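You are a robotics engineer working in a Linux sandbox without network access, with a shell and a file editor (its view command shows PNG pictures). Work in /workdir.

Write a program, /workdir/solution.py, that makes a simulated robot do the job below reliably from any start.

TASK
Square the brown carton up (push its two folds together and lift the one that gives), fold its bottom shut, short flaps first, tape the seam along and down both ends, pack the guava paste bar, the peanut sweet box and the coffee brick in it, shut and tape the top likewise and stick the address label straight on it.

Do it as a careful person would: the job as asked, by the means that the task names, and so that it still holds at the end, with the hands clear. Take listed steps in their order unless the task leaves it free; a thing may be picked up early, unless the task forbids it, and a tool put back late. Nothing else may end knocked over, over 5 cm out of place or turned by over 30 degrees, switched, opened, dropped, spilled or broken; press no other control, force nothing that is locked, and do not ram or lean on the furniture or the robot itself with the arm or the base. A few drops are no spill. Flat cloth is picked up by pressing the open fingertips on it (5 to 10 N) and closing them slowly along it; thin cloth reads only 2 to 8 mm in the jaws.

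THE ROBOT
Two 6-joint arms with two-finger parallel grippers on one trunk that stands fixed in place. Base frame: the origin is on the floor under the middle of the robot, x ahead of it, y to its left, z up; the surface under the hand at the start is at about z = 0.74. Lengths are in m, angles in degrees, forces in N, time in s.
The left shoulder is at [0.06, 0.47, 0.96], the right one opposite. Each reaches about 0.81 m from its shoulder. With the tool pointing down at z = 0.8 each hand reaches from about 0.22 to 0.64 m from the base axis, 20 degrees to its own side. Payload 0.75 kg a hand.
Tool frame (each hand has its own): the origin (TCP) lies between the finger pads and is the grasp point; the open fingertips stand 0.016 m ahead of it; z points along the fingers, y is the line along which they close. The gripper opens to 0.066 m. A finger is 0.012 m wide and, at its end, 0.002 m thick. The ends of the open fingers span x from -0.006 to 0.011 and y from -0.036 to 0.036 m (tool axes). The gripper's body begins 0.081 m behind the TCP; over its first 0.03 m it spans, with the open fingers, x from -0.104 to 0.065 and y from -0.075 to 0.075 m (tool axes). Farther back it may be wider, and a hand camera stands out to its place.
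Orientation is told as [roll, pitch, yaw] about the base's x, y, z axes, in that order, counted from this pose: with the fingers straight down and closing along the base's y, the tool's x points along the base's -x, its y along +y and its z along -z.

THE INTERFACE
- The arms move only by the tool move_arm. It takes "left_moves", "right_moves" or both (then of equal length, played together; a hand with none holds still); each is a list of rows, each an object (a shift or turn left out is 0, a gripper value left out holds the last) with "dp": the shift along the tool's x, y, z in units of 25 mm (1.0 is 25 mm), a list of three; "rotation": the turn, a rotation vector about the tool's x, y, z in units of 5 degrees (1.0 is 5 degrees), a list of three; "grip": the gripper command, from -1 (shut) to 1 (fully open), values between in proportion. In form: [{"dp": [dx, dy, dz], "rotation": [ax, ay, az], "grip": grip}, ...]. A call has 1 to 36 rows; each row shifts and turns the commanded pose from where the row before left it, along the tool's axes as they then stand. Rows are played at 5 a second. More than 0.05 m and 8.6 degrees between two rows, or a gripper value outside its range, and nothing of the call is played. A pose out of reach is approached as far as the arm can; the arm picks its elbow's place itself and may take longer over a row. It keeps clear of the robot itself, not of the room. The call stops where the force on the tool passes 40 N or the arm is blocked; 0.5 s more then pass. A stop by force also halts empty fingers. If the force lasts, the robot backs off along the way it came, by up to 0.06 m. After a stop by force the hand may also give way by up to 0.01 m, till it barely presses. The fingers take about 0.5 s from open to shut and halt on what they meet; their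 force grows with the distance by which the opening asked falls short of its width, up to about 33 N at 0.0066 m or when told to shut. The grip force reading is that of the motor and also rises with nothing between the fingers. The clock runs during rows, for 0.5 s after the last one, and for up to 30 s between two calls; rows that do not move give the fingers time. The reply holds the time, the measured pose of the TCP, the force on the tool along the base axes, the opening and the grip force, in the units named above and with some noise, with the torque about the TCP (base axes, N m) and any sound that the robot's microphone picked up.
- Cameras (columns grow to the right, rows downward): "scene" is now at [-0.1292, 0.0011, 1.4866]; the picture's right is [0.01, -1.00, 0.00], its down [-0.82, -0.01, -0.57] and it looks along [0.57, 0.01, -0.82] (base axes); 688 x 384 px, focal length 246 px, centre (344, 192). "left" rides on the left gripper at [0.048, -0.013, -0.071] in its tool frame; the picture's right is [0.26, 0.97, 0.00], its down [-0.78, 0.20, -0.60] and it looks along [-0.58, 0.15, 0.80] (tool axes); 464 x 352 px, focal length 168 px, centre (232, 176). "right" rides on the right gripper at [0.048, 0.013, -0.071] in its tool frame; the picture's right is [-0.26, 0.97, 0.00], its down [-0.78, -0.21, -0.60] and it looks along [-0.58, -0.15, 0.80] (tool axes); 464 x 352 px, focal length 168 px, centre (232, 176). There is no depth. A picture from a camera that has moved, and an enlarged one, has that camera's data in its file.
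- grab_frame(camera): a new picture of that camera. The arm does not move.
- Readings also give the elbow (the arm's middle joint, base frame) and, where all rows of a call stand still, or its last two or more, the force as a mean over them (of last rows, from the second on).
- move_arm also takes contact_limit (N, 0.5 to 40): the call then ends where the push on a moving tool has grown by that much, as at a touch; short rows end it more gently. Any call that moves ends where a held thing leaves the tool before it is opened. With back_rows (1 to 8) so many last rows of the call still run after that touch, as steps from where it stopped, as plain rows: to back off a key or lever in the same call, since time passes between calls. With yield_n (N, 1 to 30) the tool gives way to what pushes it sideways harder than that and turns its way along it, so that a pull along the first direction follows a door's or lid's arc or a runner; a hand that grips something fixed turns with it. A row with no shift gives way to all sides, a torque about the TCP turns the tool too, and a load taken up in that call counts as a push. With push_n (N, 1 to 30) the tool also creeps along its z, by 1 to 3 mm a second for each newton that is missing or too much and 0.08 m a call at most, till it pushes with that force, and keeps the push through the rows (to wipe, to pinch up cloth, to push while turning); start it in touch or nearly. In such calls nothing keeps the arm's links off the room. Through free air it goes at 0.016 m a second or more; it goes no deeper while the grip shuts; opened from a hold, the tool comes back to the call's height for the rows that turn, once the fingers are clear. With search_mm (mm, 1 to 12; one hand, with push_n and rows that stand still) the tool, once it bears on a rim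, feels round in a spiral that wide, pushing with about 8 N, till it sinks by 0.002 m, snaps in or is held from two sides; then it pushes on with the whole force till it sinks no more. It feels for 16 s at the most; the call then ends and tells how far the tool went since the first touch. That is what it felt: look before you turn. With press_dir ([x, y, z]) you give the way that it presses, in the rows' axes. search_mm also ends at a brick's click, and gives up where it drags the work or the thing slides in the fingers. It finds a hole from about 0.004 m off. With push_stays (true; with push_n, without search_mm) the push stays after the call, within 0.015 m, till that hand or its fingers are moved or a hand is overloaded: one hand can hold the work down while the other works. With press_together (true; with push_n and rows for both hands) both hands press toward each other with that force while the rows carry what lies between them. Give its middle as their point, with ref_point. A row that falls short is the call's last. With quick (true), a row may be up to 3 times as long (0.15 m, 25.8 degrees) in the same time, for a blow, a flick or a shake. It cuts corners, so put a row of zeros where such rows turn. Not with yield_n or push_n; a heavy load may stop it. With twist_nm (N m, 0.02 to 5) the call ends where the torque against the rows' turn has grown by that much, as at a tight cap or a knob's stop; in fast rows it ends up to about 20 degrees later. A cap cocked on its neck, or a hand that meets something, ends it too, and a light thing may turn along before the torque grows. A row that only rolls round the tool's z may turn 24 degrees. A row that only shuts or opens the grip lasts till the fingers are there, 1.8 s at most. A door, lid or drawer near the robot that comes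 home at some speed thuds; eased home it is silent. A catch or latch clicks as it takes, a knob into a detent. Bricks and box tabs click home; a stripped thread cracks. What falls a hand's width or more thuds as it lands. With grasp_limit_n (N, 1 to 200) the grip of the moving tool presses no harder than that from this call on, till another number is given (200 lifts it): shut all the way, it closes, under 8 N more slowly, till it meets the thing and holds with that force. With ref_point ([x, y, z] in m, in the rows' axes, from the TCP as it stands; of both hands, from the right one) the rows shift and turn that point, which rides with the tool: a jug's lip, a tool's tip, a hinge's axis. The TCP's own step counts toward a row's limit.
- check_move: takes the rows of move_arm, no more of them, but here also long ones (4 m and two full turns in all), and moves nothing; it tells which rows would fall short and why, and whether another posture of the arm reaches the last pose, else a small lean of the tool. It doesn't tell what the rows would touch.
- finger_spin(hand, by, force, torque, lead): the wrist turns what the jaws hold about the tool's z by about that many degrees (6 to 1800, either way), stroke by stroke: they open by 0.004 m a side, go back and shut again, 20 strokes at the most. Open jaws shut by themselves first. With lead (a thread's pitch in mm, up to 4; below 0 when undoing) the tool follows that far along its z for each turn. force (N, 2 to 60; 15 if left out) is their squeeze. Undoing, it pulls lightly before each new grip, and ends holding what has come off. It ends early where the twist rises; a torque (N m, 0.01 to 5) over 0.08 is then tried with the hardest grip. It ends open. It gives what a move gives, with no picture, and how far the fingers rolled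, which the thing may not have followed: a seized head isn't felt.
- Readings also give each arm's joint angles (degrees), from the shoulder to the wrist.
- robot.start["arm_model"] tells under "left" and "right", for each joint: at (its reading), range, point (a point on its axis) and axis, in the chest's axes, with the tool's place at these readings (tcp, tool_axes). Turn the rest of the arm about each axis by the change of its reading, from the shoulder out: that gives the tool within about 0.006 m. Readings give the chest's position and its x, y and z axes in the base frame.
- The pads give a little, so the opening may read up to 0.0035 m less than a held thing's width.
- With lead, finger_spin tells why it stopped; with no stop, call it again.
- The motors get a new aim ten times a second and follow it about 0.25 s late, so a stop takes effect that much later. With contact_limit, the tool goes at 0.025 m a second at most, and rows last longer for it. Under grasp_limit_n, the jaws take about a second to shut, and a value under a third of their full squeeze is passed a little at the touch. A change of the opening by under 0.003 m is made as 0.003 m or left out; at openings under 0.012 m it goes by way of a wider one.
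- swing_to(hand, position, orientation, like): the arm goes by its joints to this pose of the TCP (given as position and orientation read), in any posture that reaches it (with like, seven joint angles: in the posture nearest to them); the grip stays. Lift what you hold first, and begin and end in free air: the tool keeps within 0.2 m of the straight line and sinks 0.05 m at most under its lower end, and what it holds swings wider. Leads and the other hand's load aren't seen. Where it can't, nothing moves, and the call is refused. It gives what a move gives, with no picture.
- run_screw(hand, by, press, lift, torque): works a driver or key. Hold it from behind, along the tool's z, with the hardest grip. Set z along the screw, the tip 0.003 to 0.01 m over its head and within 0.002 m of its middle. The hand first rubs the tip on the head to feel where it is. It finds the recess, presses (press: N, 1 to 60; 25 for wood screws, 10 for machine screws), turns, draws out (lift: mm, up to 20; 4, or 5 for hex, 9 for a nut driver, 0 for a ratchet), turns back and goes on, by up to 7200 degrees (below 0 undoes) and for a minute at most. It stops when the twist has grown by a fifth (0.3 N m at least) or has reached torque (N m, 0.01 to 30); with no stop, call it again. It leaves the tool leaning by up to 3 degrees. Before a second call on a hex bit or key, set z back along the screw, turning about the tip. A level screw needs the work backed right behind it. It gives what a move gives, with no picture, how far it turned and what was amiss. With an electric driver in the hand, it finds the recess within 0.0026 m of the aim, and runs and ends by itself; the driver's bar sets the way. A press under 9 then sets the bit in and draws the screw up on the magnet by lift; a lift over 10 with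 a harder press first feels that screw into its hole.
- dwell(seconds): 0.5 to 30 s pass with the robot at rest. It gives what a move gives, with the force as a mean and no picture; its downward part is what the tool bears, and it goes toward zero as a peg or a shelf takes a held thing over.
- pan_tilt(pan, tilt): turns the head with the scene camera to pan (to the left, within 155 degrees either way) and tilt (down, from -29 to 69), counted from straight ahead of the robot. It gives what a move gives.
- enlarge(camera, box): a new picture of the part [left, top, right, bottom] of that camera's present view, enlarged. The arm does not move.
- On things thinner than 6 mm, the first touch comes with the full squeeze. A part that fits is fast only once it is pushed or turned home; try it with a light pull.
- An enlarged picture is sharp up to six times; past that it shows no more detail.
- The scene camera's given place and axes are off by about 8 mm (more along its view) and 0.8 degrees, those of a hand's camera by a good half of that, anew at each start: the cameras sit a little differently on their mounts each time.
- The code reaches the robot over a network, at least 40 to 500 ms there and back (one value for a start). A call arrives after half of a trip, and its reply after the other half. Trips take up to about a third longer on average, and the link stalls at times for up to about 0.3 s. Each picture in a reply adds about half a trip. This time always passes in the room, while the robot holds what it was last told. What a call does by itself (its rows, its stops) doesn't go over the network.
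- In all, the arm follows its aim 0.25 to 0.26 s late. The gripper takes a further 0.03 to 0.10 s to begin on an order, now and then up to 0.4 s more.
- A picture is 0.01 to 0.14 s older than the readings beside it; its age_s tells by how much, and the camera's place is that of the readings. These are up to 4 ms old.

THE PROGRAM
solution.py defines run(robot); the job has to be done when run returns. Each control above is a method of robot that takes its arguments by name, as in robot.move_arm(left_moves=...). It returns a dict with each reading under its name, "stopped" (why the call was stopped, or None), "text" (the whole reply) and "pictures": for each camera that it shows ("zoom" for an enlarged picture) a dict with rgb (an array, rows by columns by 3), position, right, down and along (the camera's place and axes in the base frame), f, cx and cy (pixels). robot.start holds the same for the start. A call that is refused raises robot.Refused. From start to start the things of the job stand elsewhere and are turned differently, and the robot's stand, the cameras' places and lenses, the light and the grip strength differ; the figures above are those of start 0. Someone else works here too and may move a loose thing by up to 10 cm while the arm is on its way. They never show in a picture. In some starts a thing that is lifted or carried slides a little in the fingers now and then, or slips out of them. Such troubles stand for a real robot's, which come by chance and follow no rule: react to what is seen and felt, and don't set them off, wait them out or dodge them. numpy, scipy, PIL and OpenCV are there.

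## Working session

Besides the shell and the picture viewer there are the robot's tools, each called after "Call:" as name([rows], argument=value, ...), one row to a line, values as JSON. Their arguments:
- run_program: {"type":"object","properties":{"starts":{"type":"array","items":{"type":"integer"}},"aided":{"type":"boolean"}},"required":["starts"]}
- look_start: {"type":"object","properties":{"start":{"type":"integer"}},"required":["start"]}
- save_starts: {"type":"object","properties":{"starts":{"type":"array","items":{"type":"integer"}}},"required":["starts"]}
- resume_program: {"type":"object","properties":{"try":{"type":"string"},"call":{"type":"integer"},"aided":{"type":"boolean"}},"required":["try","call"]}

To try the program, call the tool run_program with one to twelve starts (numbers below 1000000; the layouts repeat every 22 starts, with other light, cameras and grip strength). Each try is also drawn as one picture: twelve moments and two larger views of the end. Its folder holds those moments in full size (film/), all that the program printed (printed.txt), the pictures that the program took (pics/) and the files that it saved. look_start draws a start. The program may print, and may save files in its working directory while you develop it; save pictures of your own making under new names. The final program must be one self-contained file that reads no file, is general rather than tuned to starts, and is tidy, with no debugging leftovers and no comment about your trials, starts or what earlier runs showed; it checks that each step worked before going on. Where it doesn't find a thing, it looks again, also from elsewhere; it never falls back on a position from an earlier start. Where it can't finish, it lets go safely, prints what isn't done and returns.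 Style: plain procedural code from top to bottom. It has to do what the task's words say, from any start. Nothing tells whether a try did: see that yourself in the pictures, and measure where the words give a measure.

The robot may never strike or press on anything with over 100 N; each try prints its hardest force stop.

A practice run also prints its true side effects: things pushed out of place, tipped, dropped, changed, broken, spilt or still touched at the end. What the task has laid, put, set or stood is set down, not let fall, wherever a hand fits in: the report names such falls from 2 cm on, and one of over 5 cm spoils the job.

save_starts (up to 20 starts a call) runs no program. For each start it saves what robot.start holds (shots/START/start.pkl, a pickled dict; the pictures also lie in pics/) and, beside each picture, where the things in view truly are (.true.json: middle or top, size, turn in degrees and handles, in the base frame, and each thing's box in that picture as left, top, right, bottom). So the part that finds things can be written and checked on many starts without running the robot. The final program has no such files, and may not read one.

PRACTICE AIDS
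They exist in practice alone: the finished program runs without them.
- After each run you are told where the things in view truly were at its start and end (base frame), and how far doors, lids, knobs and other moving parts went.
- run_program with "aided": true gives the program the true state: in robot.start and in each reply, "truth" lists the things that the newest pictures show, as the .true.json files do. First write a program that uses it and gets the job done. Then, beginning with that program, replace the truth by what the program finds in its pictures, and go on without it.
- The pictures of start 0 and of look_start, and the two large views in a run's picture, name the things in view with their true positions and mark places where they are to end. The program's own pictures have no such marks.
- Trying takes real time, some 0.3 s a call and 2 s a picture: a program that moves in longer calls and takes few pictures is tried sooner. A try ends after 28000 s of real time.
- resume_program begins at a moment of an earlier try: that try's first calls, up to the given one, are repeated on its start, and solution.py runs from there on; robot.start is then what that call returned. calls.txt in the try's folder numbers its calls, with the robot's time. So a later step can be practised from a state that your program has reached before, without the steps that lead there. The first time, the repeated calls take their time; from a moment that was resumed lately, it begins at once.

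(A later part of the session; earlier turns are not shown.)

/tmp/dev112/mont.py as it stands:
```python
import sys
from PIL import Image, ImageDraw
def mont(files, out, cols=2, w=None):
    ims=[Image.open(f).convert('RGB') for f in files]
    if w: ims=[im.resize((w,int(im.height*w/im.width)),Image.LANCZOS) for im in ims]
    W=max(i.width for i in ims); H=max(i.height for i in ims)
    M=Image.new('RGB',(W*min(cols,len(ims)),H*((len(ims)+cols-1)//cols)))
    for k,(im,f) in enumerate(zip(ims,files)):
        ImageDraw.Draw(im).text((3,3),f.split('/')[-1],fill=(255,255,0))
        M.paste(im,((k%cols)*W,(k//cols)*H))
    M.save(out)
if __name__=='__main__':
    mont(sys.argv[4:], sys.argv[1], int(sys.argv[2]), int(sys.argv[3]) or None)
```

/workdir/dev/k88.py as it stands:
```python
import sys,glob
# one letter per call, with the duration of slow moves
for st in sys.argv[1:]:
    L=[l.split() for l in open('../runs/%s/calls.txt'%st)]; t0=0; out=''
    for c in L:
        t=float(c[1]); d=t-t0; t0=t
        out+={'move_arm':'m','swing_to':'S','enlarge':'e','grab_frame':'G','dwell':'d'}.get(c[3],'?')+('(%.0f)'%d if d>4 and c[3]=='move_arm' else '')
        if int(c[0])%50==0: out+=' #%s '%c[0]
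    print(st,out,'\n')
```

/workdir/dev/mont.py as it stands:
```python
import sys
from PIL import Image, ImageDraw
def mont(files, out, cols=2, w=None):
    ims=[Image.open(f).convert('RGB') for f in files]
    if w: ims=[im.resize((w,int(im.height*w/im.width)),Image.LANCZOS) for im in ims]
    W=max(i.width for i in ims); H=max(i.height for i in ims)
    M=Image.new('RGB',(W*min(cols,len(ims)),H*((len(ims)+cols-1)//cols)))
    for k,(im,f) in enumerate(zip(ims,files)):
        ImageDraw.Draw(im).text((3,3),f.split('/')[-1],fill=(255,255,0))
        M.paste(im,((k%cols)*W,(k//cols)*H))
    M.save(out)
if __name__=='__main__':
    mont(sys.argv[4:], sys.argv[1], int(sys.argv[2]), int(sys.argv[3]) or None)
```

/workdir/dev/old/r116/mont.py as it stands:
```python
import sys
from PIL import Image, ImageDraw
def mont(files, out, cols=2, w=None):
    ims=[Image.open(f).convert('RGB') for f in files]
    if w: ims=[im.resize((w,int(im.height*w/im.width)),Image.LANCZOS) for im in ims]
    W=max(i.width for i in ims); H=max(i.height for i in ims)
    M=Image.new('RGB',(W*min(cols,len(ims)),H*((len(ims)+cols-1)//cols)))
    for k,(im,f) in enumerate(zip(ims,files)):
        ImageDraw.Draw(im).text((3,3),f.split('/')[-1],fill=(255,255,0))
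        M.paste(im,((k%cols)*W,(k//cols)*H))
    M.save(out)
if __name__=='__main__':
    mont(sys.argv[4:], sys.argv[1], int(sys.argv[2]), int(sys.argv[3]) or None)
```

Call:
run_program(starts=[6001,6002,6003,6004,6005,6006,6007,6008,6009,6010,6011,6012])

```text
start 6001: the program ran to its end; ended at 1032 s after 678 calls; force stops 0; side effects: none; picture: runs/173_start6001/film.png
truly, at the start (base frame, m): guava paste bar middle [0.387, 0.344, 0.759], turned -101.0 degrees; brown carton inside top [0.399, 0.023, 0.828], turned -77.0 degrees; peanut sweet box middle [0.527, 0.366, 0.759], turned -174.0 degrees; coffee brick middle [0.678, 0.248, 0.761], turned 118.0 degrees; address label middle [0.654, -0.488, 0.815], turned -122.0 degrees; brown carton back bottom flap middle [0.39, -0.153, 0.752], turned to 0.0 degrees (shut 90.0, open 0.0); brown carton front bottom flap middle [0.351, 0.012, 0.742], turned to 0.0 degrees (shut 90.0, open 0.0); brown carton left bottom flap middle [0.347, 0.047, 0.749], turned to 0.0 degrees (shut 90.0, open 0.0); brown carton back wall middle [0.481, -0.132, 0.752], turned to 178.0 degrees (shut 90.0, open 0.0); brown carton left wall middle [0.434, 0.068, 0.749], turned to 2.0 degrees (shut 90.0, open 0.0); brown carton back top flap middle [0.572, -0.111, 0.752], turned to 0.0 degrees (shut 90.0, open 0.0); brown carton front top flap middle [0.534, 0.055, 0.742], turned to 0.0 degrees (shut 90.0, open 0.0); brown carton left top flap middle [0.522, 0.088, 0.749], turned to 0.0 degrees (shut 90.0, open 0.0); red tape gun middle [0.535, -0.296, 0.769], turned -8.0 degrees
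truly, at the end (base frame, m): brown carton middle [0.466, 0.035, 0.792], turned -24.0 degrees; guava paste bar middle [0.513, -0.064, 0.766], turned -111.0 degrees; brown carton inside top [0.431, -0.044, 0.748], turned -24.0 degrees; peanut sweet box middle [0.354, 0.005, 0.766], turned -115.0 degrees; coffee brick middle [0.435, -0.032, 0.764], turned -113.0 degrees; address label middle [0.418, -0.079, 0.845], turned -113.0 degrees; label feeder middle [0.676, -0.502, 0.777], turned -122.0 degrees; red tape gun middle [0.541, -0.299, 0.769], turned -9.0 degrees
truly, parts that move: brown carton back bottom flap turns from 90 (shut) to 0 (open) degrees: 0 at the start, 0 to 90.4 on the way, 90 at the end; brown carton front bottom flap turns from 90 (shut) to 0 (open) degrees: 0 at the start, -0.2 to 90.3 on the way, 90 at the end; brown carton left bottom flap turns from 90 (shut) to 0 (open) degrees: 0 at the start, 0 to 144 on the way, 89.7 at the end; brown carton back wall turns from 90 (shut) to 0 (open) degrees: 178 at the start, 45 to 178 on the way, 90.2 at the end; brown carton left wall turns from 90 (shut) to 0 (open) degrees: 2 at the start, 2 to 135 on the way, 89.8 at the end; brown carton back top flap turns from 90 (shut) to 0 (open) degrees: 0 at the start, -1 to 90.3 on the way, 90.1 at the end; brown carton front top flap turns from 90 (shut) to 0 (open) degrees: 0 at the start, -0.6 to 90.3 on the way, 90.2 at the end; brown carton left top flap turns from 90 (shut) to 0 (open) degrees: 0 at the start, 0 to 130.5 on the way, 89.9 at the end
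The carton is packed, taped and labelled.

start 6002: the program ran to its end; ended at 1000 s after 668 calls; force stops 0; side effects: none; picture: runs/173_start6002/film.png
truly, at the start (base frame, m): brown carton middle [0.424, 0.057, 0.742], turned -92.0 degrees; guava paste bar middle [0.41, 0.29, 0.759], turned -177.0 degrees; brown carton inside top [0.379, 0.059, 0.828], turned -92.0 degrees; peanut sweet box middle [0.601, 0.38, 0.759], turned 136.0 degrees; coffee brick middle [0.697, 0.156, 0.761], turned -80.0 degrees; address label middle [0.548, -0.488, 0.815], turned -121.0 degrees; brown carton back bottom flap middle [0.324, -0.109, 0.752], turned to 0.0 degrees (shut 90.0, open 0.0); brown carton back wall middle [0.417, -0.112, 0.752], turned to 178.0 degrees (shut 90.0, open 0.0); brown carton left wall middle [0.425, 0.093, 0.749], turned to 2.0 degrees (shut 90.0, open 0.0); brown carton left top flap middle [0.515, 0.089, 0.749], turned to 0.0 degrees (shut 90.0, open 0.0); brown carton front bottom flap middle [0.33, 0.061, 0.742], turned to 0.0 degrees (shut 90.0, open 0.0); brown carton left bottom flap middle [0.335, 0.096, 0.749], turned to 0.0 degrees (shut 90.0, open 0.0); brown carton front top flap middle [0.517, 0.054, 0.742], turned to 0.0 degrees (shut 90.0, open 0.0); brown carton back top flap middle [0.511, -0.116, 0.752], turned to 0.0 degrees (shut 90.0, open 0.0); red tape gun middle [0.485, -0.306, 0.769], turned 6.0 degrees
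truly, at the end (base frame, m): brown carton middle [0.469, 0.036, 0.792], turned -24.0 degrees; guava paste bar middle [0.522, -0.066, 0.766], turned 67.0 degrees; brown carton inside top [0.434, -0.043, 0.748], turned -24.0 degrees; peanut sweet box middle [0.367, -0.002, 0.766], turned -108.0 degrees; coffee brick middle [0.443, -0.029, 0.764], turned 67.0 degrees; address label middle [0.423, -0.074, 0.845], turned -113.0 degrees; label feeder middle [0.57, -0.502, 0.777], turned -121.0 degrees; red tape gun middle [0.485, -0.308, 0.769], turned 5.0 degrees
truly, parts that move: brown carton back bottom flap turns from 90 (shut) to 0 (open) degrees: 0 at the start, 0 to 90.4 on the way, 90 at the end; brown carton back wall turns from 90 (shut) to 0 (open) degrees: 178 at the start, 45 to 178 on the way, 90.3 at the end; brown carton left wall turns from 90 (shut) to 0 (open) degrees: 2 at the start, 2 to 135 on the way, 89.7 at the end; brown carton left top flap turns from 90 (shut) to 0 (open) degrees: 0 at the start, 0 to 128 on the way, 89.9 at the end; brown carton front bottom flap turns from 90 (shut) to 0 (open) degrees: 0 at the start, -1.2 to 90.3 on the way, 90 at the end; brown carton left bottom flap turns from 90 (shut) to 0 (open) degrees: 0 at the start, 0 to 144 on the way, 89.7 at the end; brown carton front top flap turns from 90 (shut) to 0 (open) degrees: 0 at the start, -1.5 to 90.3 on the way, 90.2 at the end; brown carton back top flap turns from 90 (shut) to 0 (open) degrees: 0 at the start, -1.6 to 90.3 on the way, 90.1 at the end
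The carton is packed, taped and labelled.

start 6003: the program ran to its end; ended at 1071 s after 629 calls; force stops 0; side effects: none; picture: runs/173_start6003/film.png
truly, at the start (base frame, m): guava paste bar middle [0.407, 0.328, 0.759], turned 85.0 degrees; brown carton inside top [0.439, 0.077, 0.828], turned -90.0 degrees; peanut sweet box middle [0.533, 0.393, 0.759], turned 80.0 degrees; coffee brick middle [0.669, 0.314, 0.761], turned 0.0 degrees; address label middle [0.608, -0.496, 0.815], turned -87.0 degrees; brown carton back bottom flap middle [0.39, -0.093, 0.752], turned to 0.0 degrees (shut 90.0, open 0.0); brown carton left bottom flap middle [0.394, 0.112, 0.749], turned to 0.0 degrees (shut 90.0, open 0.0); brown carton left wall middle [0.484, 0.112, 0.749], turned to 2.0 degrees (shut 90.0, open 0.0); brown carton front bottom flap middle [0.39, 0.077, 0.742], turned to 0.0 degrees (shut 90.0, open 0.0); brown carton back wall middle [0.484, -0.093, 0.752], turned to 178.0 degrees (shut 90.0, open 0.0); brown carton left top flap middle [0.574, 0.112, 0.749], turned to 0.0 degrees (shut 90.0, open 0.0); brown carton front top flap middle [0.578, 0.077, 0.742], turned to 0.0 degrees (shut 90.0, open 0.0); brown carton back top flap middle [0.578, -0.093, 0.752], turned to 0.0 degrees (shut 90.0, open 0.0); red tape gun middle [0.514, -0.317, 0.769], turned 12.0 degrees
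truly, at the end (base frame, m): brown carton middle [0.475, 0.039, 0.792], turned -23.0 degrees; guava paste bar middle [0.531, -0.065, 0.766], turned 67.0 degrees; brown carton inside top [0.441, -0.041, 0.748], turned -23.0 degrees; peanut sweet box middle [0.37, 0.004, 0.766], turned 68.0 degrees; coffee brick middle [0.446, -0.032, 0.764], turned 67.0 degrees; address label middle [0.43, -0.08, 0.845], turned -113.0 degrees; label feeder middle [0.634, -0.495, 0.777], turned -87.0 degrees; red tape gun middle [0.521, -0.322, 0.769], turned 5.0 degrees
truly, parts that move: brown carton back bottom flap turns from 90 (shut) to 0 (open) degrees: 0 at the start, 0 to 90.5 on the way, 90 at the end; brown carton left bottom flap turns from 90 (shut) to 0 (open) degrees: 0 at the start, 0 to 143.9 on the way, 89.7 at the end; brown carton left wall turns from 90 (shut) to 0 (open) degrees: 2 at the start, 2 to 135 on the way, 90 at the end; brown carton front bottom flap turns from 90 (shut) to 0 (open) degrees: 0 at the start, 0 to 90.3 on the way, 90 at the end; brown carton back wall turns from 90 (shut) to 0 (open) degrees: 178 at the start, 45 to 178 on the way, 90 at the end; brown carton left top flap turns from 90 (shut) to 0 (open) degrees: 0 at the start, 0 to 128 on the way, 89.9 at the end; brown carton front top flap turns from 90 (shut) to 0 (open) degrees: 0 at the start, -1.1 to 90.3 on the way, 90.2 at the end; brown carton back top flap turns from 90 (shut) to 0 (open) degrees: 0 at the start, -1.2 to 90.3 on the way, 90.1 at the end
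The carton is packed, taped and labelled.

start 6004: the program ran to its end; ended at 959 s after 642 calls; force stops 0; side effects: none; picture: runs/173_start6004/film.png
truly, at the start (base frame, m): guava paste bar middle [0.335, 0.335, 0.759], turned -85.0 degrees; brown carton inside top [0.405, 0.11, 0.828], turned -90.0 degrees; peanut sweet box middle [0.44, 0.335, 0.759], turned -94.0 degrees; coffee brick middle [0.554, 0.435, 0.761], turned -74.0 degrees; address label middle [0.525, -0.43, 0.815], turned -90.0 degrees; brown carton back bottom flap middle [0.356, -0.06, 0.752], turned to 0.0 degrees (shut 90.0, open 0.0); brown carton front bottom flap middle [0.356, 0.11, 0.742], turned to 0.0 degrees (shut 90.0, open 0.0); brown carton left bottom flap middle [0.36, 0.145, 0.749], turned to 0.0 degrees (shut 90.0, open 0.0); brown carton left wall middle [0.45, 0.145, 0.749], turned to 2.0 degrees (shut 90.0, open 0.0); brown carton back wall middle [0.45, -0.06, 0.752], turned to 178.0 degrees (shut 90.0, open 0.0); brown carton left top flap middle [0.54, 0.145, 0.749], turned to 0.0 degrees (shut 90.0, open 0.0); brown carton front top flap middle [0.544, 0.11, 0.742], turned to 0.0 degrees (shut 90.0, open 0.0); brown carton back top flap middle [0.544, -0.06, 0.752], turned to 0.0 degrees (shut 90.0, open 0.0); red tape gun middle [0.449, -0.276, 0.769], turned 2.0 degrees
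truly, at the end (base frame, m): brown carton middle [0.464, 0.04, 0.792], turned -23.0 degrees; guava paste bar middle [0.517, -0.063, 0.766], turned -115.0 degrees; brown carton inside top [0.431, -0.041, 0.748], turned -23.0 degrees; peanut sweet box middle [0.359, 0.004, 0.766], turned 66.0 degrees; coffee brick middle [0.437, -0.028, 0.764], turned 68.0 degrees; address label middle [0.422, -0.076, 0.845], turned -113.0 degrees; label feeder middle [0.551, -0.43, 0.777], turned -90.0 degrees; red tape gun middle [0.455, -0.279, 0.769], turned 0.0 degrees
truly, parts that move: brown carton back bottom flap turns from 90 (shut) to 0 (open) degrees: 0 at the start, 0 to 90.3 on the way, 90 at the end; brown carton front bottom flap turns from 90 (shut) to 0 (open) degrees: 0 at the start, -0.3 to 90.3 on the way, 90 at the end; brown carton left bottom flap turns from 90 (shut) to 0 (open) degrees: 0 at the start, 0 to 143.4 on the way, 89.7 at the end; brown carton left wall turns from 90 (shut) to 0 (open) degrees: 2 at the start, 2 to 135 on the way, 89.7 at the end; brown carton back wall turns from 90 (shut) to 0 (open) degrees: 178 at the start, 45 to 178 on the way, 90.3 at the end; brown carton left top flap turns from 90 (shut) to 0 (open) degrees: 0 at the start, 0 to 128 on the way, 89.9 at the end; brown carton front top flap turns from 90 (shut) to 0 (open) degrees: 0 at the start, -1.5 to 90.3 on the way, 90.2 at the end; brown carton back top flap turns from 90 (shut) to 0 (open) degrees: 0 at the start, -1.3 to 90.3 on the way, 90.1 at the end
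The carton is packed, taped and labelled.

start 6005: the program ran to its end; ended at 639 s after 396 calls; force stops 0; side effects: none; picture: runs/173_start6005/film.png
truly, at the start (base frame, m): guava paste bar middle [0.394, 0.377, 0.759], turned -115.0 degrees; brown carton inside top [0.455, 0.06, 0.828], turned -90.0 degrees; peanut sweet box middle [0.613, 0.382, 0.759], turned 148.0 degrees; coffee brick middle [0.683, 0.232, 0.761], turned -99.0 degrees; address label middle [0.575, -0.48, 0.815], turned -90.0 degrees; brown carton back bottom flap middle [0.406, -0.11, 0.752], turned to 0.0 degrees (shut 90.0, open 0.0); brown carton front bottom flap middle [0.406, 0.06, 0.742], turned to 0.0 degrees (shut 90.0, open 0.0); brown carton left bottom flap middle [0.41, 0.095, 0.749], turned to 0.0 degrees (shut 90.0, open 0.0); brown carton back wall middle [0.5, -0.11, 0.752], turned to 178.0 degrees (shut 90.0, open 0.0); brown carton left wall middle [0.5, 0.095, 0.749], turned to 2.0 degrees (shut 90.0, open 0.0); brown carton back top flap middle [0.594, -0.11, 0.752], turned to 0.0 degrees (shut 90.0, open 0.0)
truly, at the end (base frame, m): brown carton middle [0.505, 0.003, 0.792], turned -90.0 degrees; guava paste bar middle [0.394, 0.377, 0.759], turned -115.0 degrees; peanut sweet box middle [0.613, 0.382, 0.759], turned 148.0 degrees; coffee brick middle [0.683, 0.232, 0.761], turned -99.0 degrees; address label middle [0.575, -0.48, 0.815], turned -90.0 degrees; label feeder middle [0.601, -0.48, 0.777], turned -90.0 degrees; red tape gun middle [0.504, -0.329, 0.769], turned 0.0 degrees
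truly, parts that move: brown carton back bottom flap turns from 90 (shut) to 0 (open) degrees: 0 at the start, 0 to 90.4 on the way, 90.3 at the end; brown carton front bottom flap turns from 90 (shut) to 0 (open) degrees: 0 at the start, 0 to 90.4 on the way, 90.2 at the end; brown carton left bottom flap turns from 90 (shut) to 0 (open) degrees: 0 at the start, 0 to 144.1 on the way, 90 at the end; brown carton back wall turns from 90 (shut) to 0 (open) degrees: 178 at the start, 45 to 178 on the way, 90.3 at the end; brown carton left wall turns from 90 (shut) to 0 (open) degrees: 2 at the start, 2 to 135 on the way, 89.7 at the end; brown carton back top flap turns from 90 (shut) to 0 (open) degrees: 0 at the start, -1.9 to 1.5 on the way, -0.6 at the end; brown carton right wall turns from 90 (shut) to 0 (open) degrees: 2 at the start, 2 to 135 on the way, 89.7 at the end; brown carton right top flap turns from 90 (shut) to 0 (open) degrees: -0 at the start, -0.1 to -0 on the way, -0 at the end
Stopped, because something was moved while the hand was on its way. Not done: packing the guava paste bar, packing the peanut sweet box, packing the coffee brick, folding the top short flaps, folding the top long flaps, taping the top, laying the label on, pressing the label down.

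start 6006: the program ran to its end; ended at 1096 s after 624 calls; force stops 0; side effects: none; picture: runs/173_start6006/film.png
truly, at the start (base frame, m): guava paste bar middle [0.307, 0.355, 0.759], turned 1.0 degrees; brown carton inside top [0.405, 0.11, 0.828], turned -90.0 degrees; peanut sweet box middle [0.461, 0.325, 0.759], turned -27.0 degrees; coffee brick middle [0.645, 0.319, 0.761], turned 19.0 degrees; address label middle [0.525, -0.43, 0.815], turned -90.0 degrees; brown carton back bottom flap middle [0.356, -0.06, 0.752], turned to 0.0 degrees (shut 90.0, open 0.0); brown carton left bottom flap middle [0.36, 0.145, 0.749], turned to 0.0 degrees (shut 90.0, open 0.0); brown carton back wall middle [0.45, -0.06, 0.752], turned to 178.0 degrees (shut 90.0, open 0.0); brown carton left wall middle [0.45, 0.145, 0.749], turned to 2.0 degrees (shut 90.0, open 0.0); brown carton front bottom flap middle [0.356, 0.11, 0.742], turned to 0.0 degrees (shut 90.0, open 0.0); brown carton left top flap middle [0.54, 0.145, 0.749], turned to 0.0 degrees (shut 90.0, open 0.0); brown carton back top flap middle [0.544, -0.06, 0.752], turned to 0.0 degrees (shut 90.0, open 0.0); red tape gun middle [0.449, -0.276, 0.769], turned 2.0 degrees
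truly, at the end (base frame, m): brown carton middle [0.466, 0.042, 0.792], turned -23.0 degrees; guava paste bar middle [0.512, -0.061, 0.766], turned -118.0 degrees; brown carton inside top [0.432, -0.038, 0.748], turned -23.0 degrees; peanut sweet box middle [0.358, 0.01, 0.766], turned 64.0 degrees; coffee brick middle [0.438, -0.023, 0.764], turned 67.0 degrees; address label middle [0.417, -0.067, 0.845], turned -112.0 degrees; label feeder middle [0.551, -0.43, 0.777], turned -90.0 degrees; red tape gun middle [0.452, -0.278, 0.769], turned 1.0 degrees
truly, parts that move: brown carton back bottom flap turns from 90 (shut) to 0 (open) degrees: 0 at the start, -0.8 to 90.3 on the way, 90 at the end; brown carton left bottom flap turns from 90 (shut) to 0 (open) degrees: 0 at the start, 0 to 142.9 on the way, 89.7 at the end; brown carton back wall turns from 90 (shut) to 0 (open) degrees: 178 at the start, 45 to 178 on the way, 89.4 at the end; brown carton left wall turns from 90 (shut) to 0 (open) degrees: 2 at the start, 2 to 135 on the way, 90.6 at the end; brown carton front bottom flap turns from 90 (shut) to 0 (open) degrees: 0 at the start, -1 to 90.3 on the way, 90 at the end; brown carton left top flap turns from 90 (shut) to 0 (open) degrees: 0 at the start, 0 to 128.3 on the way, 89.9 at the end; brown carton back top flap turns from 90 (shut) to 0 (open) degrees: 0 at the start, -2.6 to 90.3 on the way, 90.1 at the end; brown carton front top flap turns from 90 (shut) to 0 (open) degrees: 0 at the start, -1.5 to 90.3 on the way, 90.2 at the end
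The carton is packed, taped and labelled.

start 6007: the program ran to its end; ended at 1037 s after 643 calls; force stops 0; side effects: none; picture: runs/173_start6007/film.png
truly, at the start (base frame, m): guava paste bar middle [0.355, 0.343, 0.759], turned 89.0 degrees; brown carton inside top [0.455, 0.06, 0.828], turned -90.0 degrees; peanut sweet box middle [0.623, 0.376, 0.759], turned -100.0 degrees; coffee brick middle [0.682, 0.245, 0.761], turned 6.0 degrees; address label middle [0.575, -0.48, 0.815], turned -90.0 degrees; brown carton back bottom flap middle [0.406, -0.11, 0.752], turned to 0.0 degrees (shut 90.0, open 0.0); brown carton back wall middle [0.5, -0.11, 0.752], turned to 178.0 degrees (shut 90.0, open 0.0); brown carton left bottom flap middle [0.41, 0.095, 0.749], turned to 0.0 degrees (shut 90.0, open 0.0); brown carton front bottom flap middle [0.406, 0.06, 0.742], turned to 0.0 degrees (shut 90.0, open 0.0); brown carton left wall middle [0.5, 0.095, 0.749], turned to 2.0 degrees (shut 90.0, open 0.0); brown carton back top flap middle [0.594, -0.11, 0.752], turned to 0.0 degrees (shut 90.0, open 0.0); red tape gun middle [0.499, -0.326, 0.769], turned 2.0 degrees; brown carton left top flap middle [0.59, 0.095, 0.749], turned to 0.0 degrees (shut 90.0, open 0.0); brown carton front top flap middle [0.594, 0.06, 0.742], turned to 0.0 degrees (shut 90.0, open 0.0)
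truly, at the end (base frame, m): brown carton middle [0.473, 0.036, 0.792], turned -24.0 degrees; guava paste bar middle [0.523, -0.069, 0.766], turned 65.0 degrees; brown carton inside top [0.438, -0.043, 0.748], turned -24.0 degrees; peanut sweet box middle [0.378, 0.005, 0.766], turned -112.0 degrees; coffee brick middle [0.445, -0.027, 0.764], turned 67.0 degrees; address label middle [0.42, -0.073, 0.845], turned -113.0 degrees; label feeder middle [0.601, -0.48, 0.777], turned -90.0 degrees; red tape gun middle [0.504, -0.333, 0.769], turned 0.0 degrees
truly, parts that move: brown carton back bottom flap turns from 90 (shut) to 0 (open) degrees: 0 at the start, -0.6 to 90.3 on the way, 90 at the end; brown carton back wall turns from 90 (shut) to 0 (open) degrees: 178 at the start, 45 to 178 on the way, 90.1 at the end; brown carton left bottom flap turns from 90 (shut) to 0 (open) degrees: 0 at the start, 0 to 139.7 on the way, 89.7 at the end; brown carton front bottom flap turns from 90 (shut) to 0 (open) degrees: 0 at the start, -0.8 to 90.3 on the way, 90 at the end; brown carton left wall turns from 90 (shut) to 0 (open) degrees: 2 at the start, 2 to 135 on the way, 89.9 at the end; brown carton back top flap turns from 90 (shut) to 0 (open) degrees: 0 at the start, -2.4 to 90.3 on the way, 90.1 at the end; brown carton left top flap turns from 90 (shut) to 0 (open) degrees: 0 at the start, 0 to 128 on the way, 89.9 at the end; brown carton front top flap turns from 90 (shut) to 0 (open) degrees: 0 at the start, -1.5 to 90.3 on the way, 90.2 at the end
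The carton is packed, taped and labelled.

start 6008: the program ran to its end; ended at 947 s after 652 calls; force stops 0; side effects: none; picture: runs/173_start6008/film.png
truly, at the start (base frame, m): brown carton middle [0.357, 0.129, 0.742], turned -83.0 degrees; guava paste bar middle [0.324, 0.401, 0.759], turned 149.0 degrees; brown carton inside top [0.313, 0.124, 0.828], turned -83.0 degrees; peanut sweet box middle [0.45, 0.343, 0.759], turned -88.0 degrees; coffee brick middle [0.685, 0.3, 0.761], turned 19.0 degrees; address label middle [0.424, -0.438, 0.815], turned -117.0 degrees; brown carton back bottom flap middle [0.285, -0.05, 0.752], turned to 0.0 degrees (shut 90.0, open 0.0); brown carton back wall middle [0.378, -0.039, 0.752], turned to 178.0 degrees (shut 90.0, open 0.0); brown carton front bottom flap middle [0.264, 0.118, 0.742], turned to 0.0 degrees (shut 90.0, open 0.0); brown carton left bottom flap middle [0.264, 0.153, 0.749], turned to 0.0 degrees (shut 90.0, open 0.0); brown carton back top flap middle [0.471, -0.028, 0.752], turned to 0.0 degrees (shut 90.0, open 0.0); brown carton left wall middle [0.353, 0.164, 0.749], turned to 2.0 degrees (shut 90.0, open 0.0); brown carton left top flap middle [0.442, 0.175, 0.749], turned to 0.0 degrees (shut 90.0, open 0.0); brown carton front top flap middle [0.451, 0.141, 0.742], turned to 0.0 degrees (shut 90.0, open 0.0); red tape gun middle [0.434, -0.256, 0.769], turned -5.0 degrees
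truly, at the end (base frame, m): brown carton middle [0.474, 0.038, 0.792], turned -24.0 degrees; guava paste bar middle [0.524, -0.056, 0.766], turned -115.0 degrees; brown carton inside top [0.439, -0.041, 0.748], turned -24.0 degrees; peanut sweet box middle [0.366, 0.003, 0.766], turned 70.0 degrees; coffee brick middle [0.445, -0.032, 0.764], turned 67.0 degrees; address label middle [0.433, -0.078, 0.845], turned -114.0 degrees; label feeder middle [0.447, -0.449, 0.777], turned -117.0 degrees; red tape gun middle [0.436, -0.255, 0.769], turned -6.0 degrees
truly, parts that move: brown carton back bottom flap turns from 90 (shut) to 0 (open) degrees: 0 at the start, 0 to 90.4 on the way, 90 at the end; brown carton back wall turns from 90 (shut) to 0 (open) degrees: 178 at the start, 45 to 178 on the way, 90.2 at the end; brown carton front bottom flap turns from 90 (shut) to 0 (open) degrees: 0 at the start, -1 to 90.3 on the way, 90 at the end; brown carton left bottom flap turns from 90 (shut) to 0 (open) degrees: 0 at the start, 0 to 144.2 on the way, 89.7 at the end; brown carton back top flap turns from 90 (shut) to 0 (open) degrees: 0 at the start, -1.4 to 90.3 on the way, 90.1 at the end; brown carton left wall turns from 90 (shut) to 0 (open) degrees: 2 at the start, 2 to 135 on the way, 89.8 at the end; brown carton left top flap turns from 90 (shut) to 0 (open) degrees: 0 at the start, 0 to 128 on the way, 89.9 at the end; brown carton front top flap turns from 90 (shut) to 0 (open) degrees: 0 at the start, -0.4 to 90.3 on the way, 90.2 at the end
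The carton is packed, taped and labelled.

start 6009: the program ran to its end; ended at 1022 s after 657 calls; force stops 0; side effects: none; picture: runs/173_start6009/film.png
truly, at the start (base frame, m): guava paste bar middle [0.385, 0.406, 0.759], turned 57.0 degrees; brown carton inside top [0.391, 0.114, 0.828], turned -96.0 degrees; peanut sweet box middle [0.532, 0.4, 0.759], turned -79.0 degrees; coffee brick middle [0.676, 0.302, 0.761], turned 1.0 degrees; address label middle [0.487, -0.466, 0.815], turned -85.0 degrees; brown carton back bottom flap middle [0.325, -0.05, 0.752], turned to 0.0 degrees (shut 90.0, open 0.0); brown carton back wall middle [0.418, -0.059, 0.752], turned to 178.0 degrees (shut 90.0, open 0.0); brown carton front bottom flap middle [0.342, 0.119, 0.742], turned to 0.0 degrees (shut 90.0, open 0.0); brown carton back top flap middle [0.512, -0.069, 0.752], turned to 0.0 degrees (shut 90.0, open 0.0); brown carton left bottom flap middle [0.35, 0.154, 0.749], turned to 0.0 degrees (shut 90.0, open 0.0); brown carton left wall middle [0.439, 0.145, 0.749], turned to 2.0 degrees (shut 90.0, open 0.0); brown carton front top flap middle [0.529, 0.1, 0.742], turned to 0.0 degrees (shut 90.0, open 0.0); brown carton left top flap middle [0.529, 0.135, 0.749], turned to 0.0 degrees (shut 90.0, open 0.0); red tape gun middle [0.556, -0.304, 0.769], turned 4.0 degrees; leaflet middle [0.772, 0.034, 0.873], turned -92.0 degrees
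truly, at the end (base frame, m): brown carton middle [0.468, 0.038, 0.792], turned -23.0 degrees; guava paste bar middle [0.515, -0.063, 0.766], turned -109.0 degrees; brown carton inside top [0.434, -0.041, 0.748], turned -23.0 degrees; peanut sweet box middle [0.361, 0.003, 0.766], turned 65.0 degrees; coffee brick middle [0.439, -0.027, 0.764], turned 68.0 degrees; address label middle [0.422, -0.084, 0.845], turned -113.0 degrees; label feeder middle [0.513, -0.464, 0.777], turned -85.0 degrees; red tape gun middle [0.559, -0.304, 0.769], turned 3.0 degrees
truly, parts that move: brown carton back bottom flap turns from 90 (shut) to 0 (open) degrees: 0 at the start, 0 to 90.3 on the way, 90 at the end; brown carton back wall turns from 90 (shut) to 0 (open) degrees: 178 at the start, 45 to 178 on the way, 89.4 at the end; brown carton front bottom flap turns from 90 (shut) to 0 (open) degrees: 0 at the start, 0 to 90.3 on the way, 90 at the end; brown carton back top flap turns from 90 (shut) to 0 (open) degrees: 0 at the start, -1.5 to 90.3 on the way, 90.1 at the end; brown carton left bottom flap turns from 90 (shut) to 0 (open) degrees: 0 at the start, 0 to 144 on the way, 89.7 at the end; brown carton left wall turns from 90 (shut) to 0 (open) degrees: 2 at the start, 2 to 135 on the way, 90.6 at the end; brown carton front top flap turns from 90 (shut) to 0 (open) degrees: 0 at the start, -1.5 to 90.3 on the way, 90.2 at the end; brown carton left top flap turns from 90 (shut) to 0 (open) degrees: 0 at the start, 0 to 128.1 on the way, 89.9 at the end
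The carton is packed, taped and labelled.

start 6010: the program ran to its end; ended at 1109 s after 727 calls; force stops 0; side effects: none; picture: runs/173_start6010/film.png
truly, at the start (base frame, m): guava paste bar middle [0.325, 0.411, 0.759], turned 55.0 degrees; brown carton inside top [0.389, 0.145, 0.828], turned -94.0 degrees; peanut sweet box middle [0.444, 0.364, 0.759], turned -106.0 degrees; coffee brick middle [0.563, 0.363, 0.761], turned 105.0 degrees; address label middle [0.525, -0.43, 0.815], turned -90.0 degrees; brown carton back bottom flap middle [0.329, -0.021, 0.752], turned to 0.0 degrees (shut 90.0, open 0.0); brown carton back wall middle [0.422, -0.027, 0.752], turned to 178.0 degrees (shut 90.0, open 0.0); brown carton back top flap middle [0.516, -0.033, 0.752], turned to 0.0 degrees (shut 90.0, open 0.0); brown carton front bottom flap middle [0.34, 0.148, 0.742], turned to 0.0 degrees (shut 90.0, open 0.0); brown carton left bottom flap middle [0.346, 0.183, 0.749], turned to 0.0 degrees (shut 90.0, open 0.0); brown carton left wall middle [0.435, 0.177, 0.749], turned to 2.0 degrees (shut 90.0, open 0.0); brown carton front top flap middle [0.527, 0.136, 0.742], turned to 0.0 degrees (shut 90.0, open 0.0); brown carton left top flap middle [0.525, 0.172, 0.749], turned to 0.0 degrees (shut 90.0, open 0.0); red tape gun middle [0.449, -0.276, 0.769], turned 2.0 degrees
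truly, at the end (base frame, m): brown carton middle [0.473, 0.038, 0.792], turned -24.0 degrees; guava paste bar middle [0.526, -0.065, 0.766], turned -114.0 degrees; brown carton inside top [0.438, -0.041, 0.748], turned -24.0 degrees; peanut sweet box middle [0.363, 0.004, 0.766], turned -110.0 degrees; coffee brick middle [0.444, -0.026, 0.764], turned -113.0 degrees; address label middle [0.422, -0.074, 0.845], turned -114.0 degrees; label feeder middle [0.551, -0.43, 0.777], turned -90.0 degrees; red tape gun middle [0.452, -0.273, 0.769], turned 2.0 degrees
truly, parts that move: brown carton back bottom flap turns from 90 (shut) to 0 (open) degrees: 0 at the start, 0 to 90.4 on the way, 90 at the end; brown carton back wall turns from 90 (shut) to 0 (open) degrees: 178 at the start, 45 to 178 on the way, 90.1 at the end; brown carton back top flap turns from 90 (shut) to 0 (open) degrees: 0 at the start, -1.3 to 90.3 on the way, 90.1 at the end; brown carton front bottom flap turns from 90 (shut) to 0 (open) degrees: 0 at the start, -0.1 to 90.3 on the way, 90 at the end; brown carton left bottom flap turns from 90 (shut) to 0 (open) degrees: 0 at the start, 0 to 143.4 on the way, 89.7 at the end; brown carton left wall turns from 90 (shut) to 0 (open) degrees: 2 at the start, 2 to 135 on the way, 89.9 at the end; brown carton front top flap turns from 90 (shut) to 0 (open) degrees: 0 at the start, -1.5 to 90.3 on the way, 90.2 at the end; brown carton left top flap turns from 90 (shut) to 0 (open) degrees: 0 at the start, 0 to 128 on the way, 89.9 at the end
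The carton is packed, taped and labelled.

start 6011: the program ran to its end; ended at 259 s after 198 calls; force stops 0; side effects: none; picture: runs/173_start6011/film.png
truly, at the start (base frame, m): brown carton middle [0.386, 0.149, 0.742], turned -90.0 degrees; guava paste bar middle [0.328, 0.419, 0.759], turned 126.0 degrees; brown carton inside top [0.342, 0.149, 0.828], turned -90.0 degrees; peanut sweet box middle [0.555, 0.333, 0.759], turned -58.0 degrees; coffee brick middle [0.679, 0.294, 0.761], turned -110.0 degrees; address label middle [0.41, -0.486, 0.815], turned -89.0 degrees; brown carton back bottom flap middle [0.293, -0.021, 0.752], turned to 0.0 degrees (shut 90.0, open 0.0); brown carton left top flap middle [0.476, 0.185, 0.749], turned to 0.0 degrees (shut 90.0, open 0.0); brown carton left wall middle [0.386, 0.184, 0.749], turned to 2.0 degrees (shut 90.0, open 0.0); brown carton back wall middle [0.387, -0.021, 0.752], turned to 178.0 degrees (shut 90.0, open 0.0); brown carton front top flap middle [0.48, 0.149, 0.742], turned to 0.0 degrees (shut 90.0, open 0.0); brown carton left bottom flap middle [0.296, 0.184, 0.749], turned to 0.0 degrees (shut 90.0, open 0.0); brown carton back top flap middle [0.481, -0.02, 0.752], turned to 0.0 degrees (shut 90.0, open 0.0); brown carton front bottom flap middle [0.293, 0.148, 0.742], turned to 0.0 degrees (shut 90.0, open 0.0)
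truly, at the end (base frame, m): brown carton middle [0.354, -0.113, 0.876], turned -31.0 degrees; guava paste bar middle [0.328, 0.419, 0.759], turned 126.0 degrees; peanut sweet box middle [0.555, 0.333, 0.759], turned -58.0 degrees; coffee brick middle [0.679, 0.294, 0.761], turned -110.0 degrees; address label middle [0.41, -0.486, 0.815], turned -89.0 degrees; label feeder middle [0.436, -0.485, 0.777], turned -89.0 degrees; red tape gun middle [0.495, -0.309, 0.769], turned -5.0 degrees
truly, parts that move: brown carton back bottom flap turns from 90 (shut) to 0 (open) degrees: 0 at the start, 0 to 90.3 on the way, 52.3 at the end; brown carton left top flap turns from 90 (shut) to 0 (open) degrees: 0 at the start, 0 to 0 on the way, -0 at the end; brown carton left wall turns from 90 (shut) to 0 (open) degrees: 2 at the start, 2 to 135 on the way, 90.4 at the end; brown carton back wall turns from 90 (shut) to 0 (open) degrees: 178 at the start, 45 to 178 on the way, 89.6 at the end; brown carton front top flap turns from 90 (shut) to 0 (open) degrees: 0 at the start, 0 to 2.6 on the way, 1.8 at the end; brown carton left bottom flap turns from 90 (shut) to 0 (open) degrees: 0 at the start, 0 to 143.8 on the way, 87.8 at the end; brown carton back top flap turns from 90 (shut) to 0 (open) degrees: 0 at the start, -0.9 to 1.3 on the way, 0.2 at the end; brown carton front bottom flap turns from 90 (shut) to 0 (open) degrees: 0 at the start, 0 to 90.3 on the way, 52.3 at the end
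Stopped, because the tape gun has fallen over. Not done: taping the bottom, turning the carton over, packing the guava paste bar, packing the peanut sweet box, packing the coffee brick, folding the top short flaps, folding the top long flaps, taping the top, laying the label on, pressing the label down.

start 6012: the program ran to its end; ended at 975 s after 677 calls; force stops 0; side effects: none; picture: runs/173_start6012/film.png
truly, at the start (base frame, m): brown carton middle [0.461, 0.108, 0.742], turned -82.0 degrees; guava paste bar middle [0.322, 0.361, 0.759], turned 90.0 degrees; brown carton inside top [0.417, 0.102, 0.828], turned -82.0 degrees; peanut sweet box middle [0.41, 0.406, 0.759], turned 96.0 degrees; coffee brick middle [0.54, 0.374, 0.761], turned 62.0 degrees; address label middle [0.533, -0.461, 0.815], turned -83.0 degrees; brown carton back bottom flap middle [0.392, -0.073, 0.752], turned to 0.0 degrees (shut 90.0, open 0.0); brown carton front bottom flap middle [0.368, 0.095, 0.742], turned to 0.0 degrees (shut 90.0, open 0.0); brown carton left bottom flap middle [0.367, 0.13, 0.749], turned to 0.0 degrees (shut 90.0, open 0.0); brown carton back wall middle [0.485, -0.06, 0.752], turned to 178.0 degrees (shut 90.0, open 0.0); brown carton left wall middle [0.456, 0.143, 0.749], turned to 2.0 degrees (shut 90.0, open 0.0); brown carton back top flap middle [0.578, -0.047, 0.752], turned to 0.0 degrees (shut 90.0, open 0.0); brown carton front top flap middle [0.554, 0.122, 0.742], turned to 0.0 degrees (shut 90.0, open 0.0); brown carton left top flap middle [0.545, 0.156, 0.749], turned to 0.0 degrees (shut 90.0, open 0.0); red tape gun middle [0.485, -0.266, 0.769], turned -11.0 degrees; leaflet middle [0.777, -0.048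, 0.873], turned -94.0 degrees
truly, at the end (base frame, m): brown carton middle [0.466, 0.043, 0.792], turned -22.0 degrees; guava paste bar middle [0.523, -0.06, 0.766], turned 68.0 degrees; brown carton inside top [0.433, -0.037, 0.748], turned -22.0 degrees; peanut sweet box middle [0.36, 0.005, 0.766], turned 65.0 degrees; coffee brick middle [0.438, -0.027, 0.764], turned 68.0 degrees; address label middle [0.426, -0.075, 0.845], turned -113.0 degrees; label feeder middle [0.559, -0.458, 0.777], turned -83.0 degrees; red tape gun middle [0.492, -0.268, 0.769], turned -12.0 degrees
truly, parts that move: brown carton back bottom flap turns from 90 (shut) to 0 (open) degrees: 0 at the start, 0 to 90.4 on the way, 90 at the end; brown carton front bottom flap turns from 90 (shut) to 0 (open) degrees: 0 at the start, -0.5 to 90.3 on the way, 90 at the end; brown carton left bottom flap turns from 90 (shut) to 0 (open) degrees: 0 at the start, 0 to 143.4 on the way, 89.7 at the end; brown carton back wall turns from 90 (shut) to 0 (open) degrees: 178 at the start, 45 to 178 on the way, 90.2 at the end; brown carton left wall turns from 90 (shut) to 0 (open) degrees: 2 at the start, 2 to 135 on the way, 89.8 at the end; brown carton back top flap turns from 90 (shut) to 0 (open) degrees: 0 at the start, -1.7 to 90.3 on the way, 89.7 at the end; brown carton front top flap turns from 90 (shut) to 0 (open) degrees: 0 at the start, -1.2 to 90.3 on the way, 90.2 at the end; brown carton left top flap turns from 90 (shut) to 0 (open) degrees: 0 at the start, 0 to 128 on the way, 89.9 at the end
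The carton is packed, taped and labelled.
```

```bash
cd /workdir/dev; python3 k88.py 173_start6005 173_start6011; ls ../runs/173_start6011/pics | tail -30; ls ../runs/173_start6005/pics | tail -24; tail -5 ../runs/173_start6005/calls.txt; cat pack.py
```

```text
173_start6005 ?SSGGGemdeem(6)deem(7)deemdeemdeem(7)deem(7)deem(6)SSGeeGeeGeeGee #50 GeeSSmemmmmmmmSmmSGeeSSmemmmmmmmmmmmmmmmmmmmm(8)mmmmm #100 mSmSGeeGeeSSmemmmmm(6)mmmeeSSmemmmmmdmmmSmSeSSmemm(5)mmm #150 mmmSmmSeSSmemmmmmmmmm(7)mmmSmmSeSSmemmmmmSmmSeGeeSmem #200 mmmmem(6)SmemmmeeGem(4)mmmmmmmmmmmmSmmmmmmmmmmmmmm(8)mmmmmm #250 mmmm(6)m(4)mmmmmmmmSmmSGeeeeSmGemmSeSSmemmmmmm(7)mmmmmSmmSe #300 eGeeSmmemmmmmmmSeGeeSmmemmmmm(4)mmmSeGeeSmmemmmmmm(4)mmm #350 SeGeeSmmemmmmmmmmSeGeeSmmemmmmmmmmSeGeeSmmemmS 

173_start6011 ?SSGGGemdeem(5)deem(7)deemdeemdeem(6)deem(7)deem(6)SSGeeeeGeeeGee #50 GeeGeeSSmemmmmmmmmmmmmmmmmmmmm(8)mmmmmmSmSGeeGeeSSmem #100 mmmm(6)mmmeeSSmemmmmmdmmmSmSeSSmemm(5)mmmmmmSmmSeSSmemmm #150 mmmmmm(7)mmmSmmSeGeeeeeGeeeeeGeeeeeGeeeeGeeeeeGeeee 

212_zoom.json
212_zoom.png
213_zoom.json
213_zoom.png
214_zoom.json
214_zoom.png
215_zoom.json
215_zoom.png
216_scene.json
216_scene.png
217_zoom.json
217_zoom.png
218_zoom.json
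218_zoom.png
219_zoom.json
219_zoom.png
220_zoom.json
220_zoom.png
221_zoom.json
221_zoom.png
222_scene.json
222_scene.png
223_zoom.json
223_zoom.png
224_zoom.json
224_zoom.png
225_zoom.json
225_zoom.png
226_zoom.json
226_zoom.png
397_zoom.json
397_zoom.png
401_zoom.json
401_zoom.png
411_zoom.json
411_zoom.png
412_scene.json
412_scene.png
413_zoom.json
413_zoom.png
414_zoom.json
414_zoom.png
418_zoom.json
418_zoom.png
428_zoom.json
428_zoom.png
429_scene.json
429_scene.png
430_zoom.json
430_zoom.png
431_zoom.json
431_zoom.png
435_zoom.json
435_zoom.png
392 633.5 s move_arm
393 633.6 s enlarge
394 634.9 s move_arm
395 636.3 s move_arm
396 639.1 s swing_to


# ---------------------------------------------------------------- packing

def ware_pose(p, azimuth, lean=0.0, tilt=20):
    """The left hand round a ware whose underside has its middle at p."""
    turn = rot(along(azimuth), lean)
    return p + turn @ (0.035 * Z - 0.002 * along(azimuth)), turn @ aim(azimuth, tilt)


def grasp_for(x):
    """From which end and at what tilt a ware is best taken; None if the arm has no room to spare for any."""
    def spare(azimuth, z):
        pose = ware_pose(V(*x[:2], TABLE + z), azimuth, 0, tilt)
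        q = joints('left', pose)
        return min(margin('left', pose), q[2] - 35, abs(q[4]) - 8)
    for tilt in (20, 14, 8, 2, -4):
        room, azimuth = max((min(spare(a, z) for z in (0, 0.03, 0.06, 0.1)), a) for a in (x[2], x[2] + 180))
        if room > 4:
            return azimuth, tilt


def draw_near(name, x):
    """Press on a ware that lies too far off, and drag it toward the shoulder."""
    def fingers(d, z):
        return poke(top - d * along(out) + z * Z, out, np.interp(way - d, (0, 0.2), (12, 40)))
    top = V(*x[:2], TABLE + GOODS[name][1][2])
    out, way = heading(top - SHOULDER['left']), max(np.linalg.norm((top - SHOULDER['left'])[:2]) - 0.52, 0.03)
    down = {'push_n': 5, 'press_dir': list(fingers(0, 0)[1].T @ -Z)}
    swing('left', fingers(0.03, 0.08))
    go('left', fingers(0, 0.025), grip=0)
    stays(ware(name), x, 0.4, 'left')
    learn('left')
    go('left', fingers(0, 0.004), speed=0.03, hold=5, **down); sh('on','left')
    go('left', fingers(way, 0.004), speed=0.05, **down); sh('drawn','left')
    go('left', fingers(way, 0.1))
    learn('left')
    park('left')


def holds_ware():
    return holds('left', 0.03, 0.062)


def pick(name):
    def over(z):
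        return ware_pose(V(*x[:2], TABLE + z), azimuth + wrap(x[2] - azimuth, 180), 0, tilt)
    x = find_ware(name)
    if not grasp_for(x):
        draw_near(name, x)
        x = find_ware(name)
    require(grasp_for(x), 'the %s is out of reach' % name)
    azimuth, tilt = grasp_for(x); tell('grasp', grasp_for(x))
    swing('left', over(0.13))
    go('left', over(0.065), grip=1)
    go('left', over(0.048), speed=0.05, hold=1)
    learn('left')
    x = stays(ware(name), x, 0.6, 'left')
    go('left', over(0.036), speed=0.03, hold=1)
    arrive('left', within=0.002); sh('over','left')
    go('left', over(0), speed=0.05)
    grip('left', -1, grasp_limit_n=14); sh('shut','left')
    if not holds_ware():
        grip('left', 1)
        raise Trouble('the %s is not between the fingers' % name)
    S['taken']['left'], S['picked'] = (over(0), S['q']['left']), name
    bear('left', GOODS[name][2])
    go('left', over(0.08), speed=0.1)
    shift('left', 0.3 * (V(0.4, 0.35, TABLE) - V(*x[:2], TABLE)) + 0.14 * Z)


def slid(name):
    """How far the held ware has slid ahead through the fingers."""
    def shape(ahead, up, pitch):
        return placed([(colour, block(-size / 2, size / 2) + V(ahead, 0, up))], p, R @ aim(0, 20).T @ rot(Y, pitch))
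    (p, R), (colour, size, _) = now('left'), GOODS[name]
    pictures = [picture('left'), close_up(p, 0.45)]; keep('entry',pictures[0]); keep('entry2',pictures[1])
    fits = [fit(pictures, shape, V(pitch / 2000, size[2] / 2 - 0.035, pitch), V(0.005, 0.004, 5), trust=20) for pitch in (0, -60, 60)]
    scores = V(1.1, 1, 1) * [sum(support(P, shape(*x)) for P in pictures) for x in fits]; tell('seat', *[x * (1000, 1000, 1) for x in fits], scores // 100)
    return fits[scores.argmax()][0]


def place(name, side):
    """Lay the held ware across the carton's floor: at its left end (1), its right end (-1) or in the middle (0)."""
    def at(n, e, z, lean):
        return ware_pose(m + n * along(yaw) + e * along(yaw + 90) + (0.0075 + z) * Z, yaw, lean)
    m, yaw = carton_place()
    swing('left', at(0, 0.21, 0.23, -10))
    wait(0.5)
    require(holds_ware(), 'the %s has slipped out' % name)
    ahead = slid(name)
    if abs(ahead) > 0.018:
        put_back('left', np.sign(ahead))
        raise Trouble('the %s has slid in the fingers' % name)
    go('left', at(0, 0.03, 0.215, -10))
    go('left', at(0, 0.03, 0.195, -10), speed=0.05)
    learn('left')
    carton_stays()
    require(holds_ware(), 'the %s has slipped out' % name)
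    go('left', [at(0, 0.02, 0.165, -8), at(0.02, 0.015, 0.125, -5), at(0.02, 0.01, 0.08, 0), at(0.006, 0.02 * side, 0.055, 10 * side)], speed=0.08)
    go('left', [at(0.006, 0.06 * side, 0.03, 22 * side), at(0.01, 0.089 * side, 0.012 * abs(side), 25 * side)], speed=0.05, hold=1); sh('down','left')
    bear('left')
    grip('left', 1)
    go('left', [at(0.012, 0.075 * side, 0.04, 22 * side), at(0.016, 0.02 * side, 0.07, 10 * side), at(0.02, 0.01, 0.12, -5), at(0.02, 0.03, 0.21, -10)], speed=0.1)


def packed(name):
    """Whether the left hand's camera sees the ware's colour on the carton's floor. Shaded card passes for a dark orange."""
    (m, yaw), colour = carton_place(), GOODS[name][0]
    floor = V(*[[m + rot(Z, yaw) @ V(n, e, 0.038) for n in np.linspace(-0.05, 0.07, 50)] for e in np.linspace(-0.115, 0.115, 90)])
    swing('left', (m + V(-0.035, 0.05, 0.245), aim(-55, 0)))
    go('left', S['goal']['left'], grip=1, hold=2)
    P = picture('left'); keep('inside',P)
    park('left')
    lit = P['rgb'][..., 0] > 70 if colour == 'orange' else 1
    share = np.mean(sample(P, maps(P)[colour] * lit, floor) > 0); tell('inside', share)
    return share > 0.11


def pack(name, side):
    if holds_ware() and not stands_at(SQUARE_ON):
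        put_back('left')
    if not holds_ware():
        carry(SQUARE_ON)
        if S.get('picked') == name and packed(name):
            return
        pick(name)
    place(name, side)
    require(packed(name), 'the %s is not in the carton' % name)
```

```bash
cd /workdir/dev; python3 mont.py /tmp/m.png 3 560 ../runs/173_start6005/pics/{429_scene,430_zoom,435_zoom}.png ../runs/173_start6011/pics/{222_scene,223_zoom,226_zoom}.png; cat k96.py | head -50; cat off.py | head -60
```

```text
"""old against new search on recorded scene pictures"""
import sys,json,glob,pickle,importlib.util,os; sys.path.insert(0,'/workdir')
from multiprocessing import Pool
import solution as so
from solution import *
cv2.setNumThreads(1)
sp=importlib.util.spec_from_file_location('old','/workdir/dev/old/f161/solution.py'); old=importlib.util.module_from_spec(sp); sp.loader.exec_module(old)
def load(f):
    j=json.load(open(f[:-4]+'.json')); j['rgb']=cv2.imread(f)[...,::-1]
    return {'rgb':np.ascontiguousarray(j['rgb']),'f':j['f'],'middle':V(j['cx'],j['cy'])-0.5,'eye':V(*j['position']),'C':np.stack([j['right'],j['down'],j['along']],1)}
def one(f):
    P=load(f); out=[]
    for name,shape,turns,region in [('gun',lying_gun(),range(-180,180,10),((0.26,-0.65),(0.85,0)))]+[(n,ware(n),range(0,180,15),((0.26,0),(0.85,0.65))) for n in GOODS]:
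        t=[np.atleast_1d(a) for a in turns]
        a,b=old.search(P,shape,t,region),search(P,shape,t,region)
        if bool(a)!=bool(b) or a and (np.linalg.norm((a[0]-b[0])[:2])>0.012 or abs(wrap(a[0][2]-b[0][2]))>11):
            out.append((f[8:],name,[(g[0].round(3),round(shares([P],shape(*g[0]))[1],2)) if g else None for g in (a,b)]))
    return out
if __name__=='__main__':
    fs=[f for r in sys.argv[1:] for f in sorted(glob.glob('../runs/%s*/pics/*_scene.png'%r))]
    builtins.print(len(fs))
    for o in Pool(os.cpu_count()).map(one,fs):
        for l in o:
            if any(g and g[1]>0.6 for g in l[2]): builtins.print(*l)
# offline helpers
import json,glob,sys,time,pickle,os
for f in ('core','cam','see','cal','things'): exec(open(f'/workdir/dev/{f}.py').read())
np.set_printoptions(precision=2,suppress=True,linewidth=200)
def reset(): S.update(offset={h: np.zeros(6) for h in HANDS}, mount={c: np.zeros(6) for c in HANDS + ('scene',)})
reset()
def load(f):
    f=f.rsplit('.',1)[0] if f.endswith(('.png','.json')) else f
    J=json.load(open(f+'.json')); J['rgb']=cv2.imread(f+'.png')[...,::-1].copy(); S['r']=J['r']
    if 'eye' in J: P={**J,**{k:np.array(J[k]) for k in ('eye','C','middle')}}
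    else:
        cam='scene' if J['position'][2]>1.45 else min(HANDS,key=lambda h:np.linalg.norm(told(h)[0]-J['position']))
        P={**view(J,cam),'cam':cam,'truth':J['truth'],'extra':J['extra']}
    P['file']=f; return P
def show(ims,cols=3,out='/tmp/m.png'):
    ims=[np.dstack([i]*3) if i.ndim==2 else i for i in ims]; H=max(i.shape[0] for i in ims); W=max(i.shape[1] for i in ims)
    M=np.zeros((H*((len(ims)+cols-1)//cols),W*cols,3),np.uint8)
    for k,i in enumerate(ims): M[k//cols*H:k//cols*H+i.shape[0],k%cols*W:k%cols*W+i.shape[1]]=i
    cv2.imwrite(out,M[...,::-1])
def overlay(P,parts):
    im=P['rgb'].copy()
    for m in paint(P,parts).values(): cv2.drawContours(im,cv2.findContours(m,cv2.RETR_LIST,cv2.CHAIN_APPROX_NONE)[0],-1,(0,255,0),1)
    return im
```

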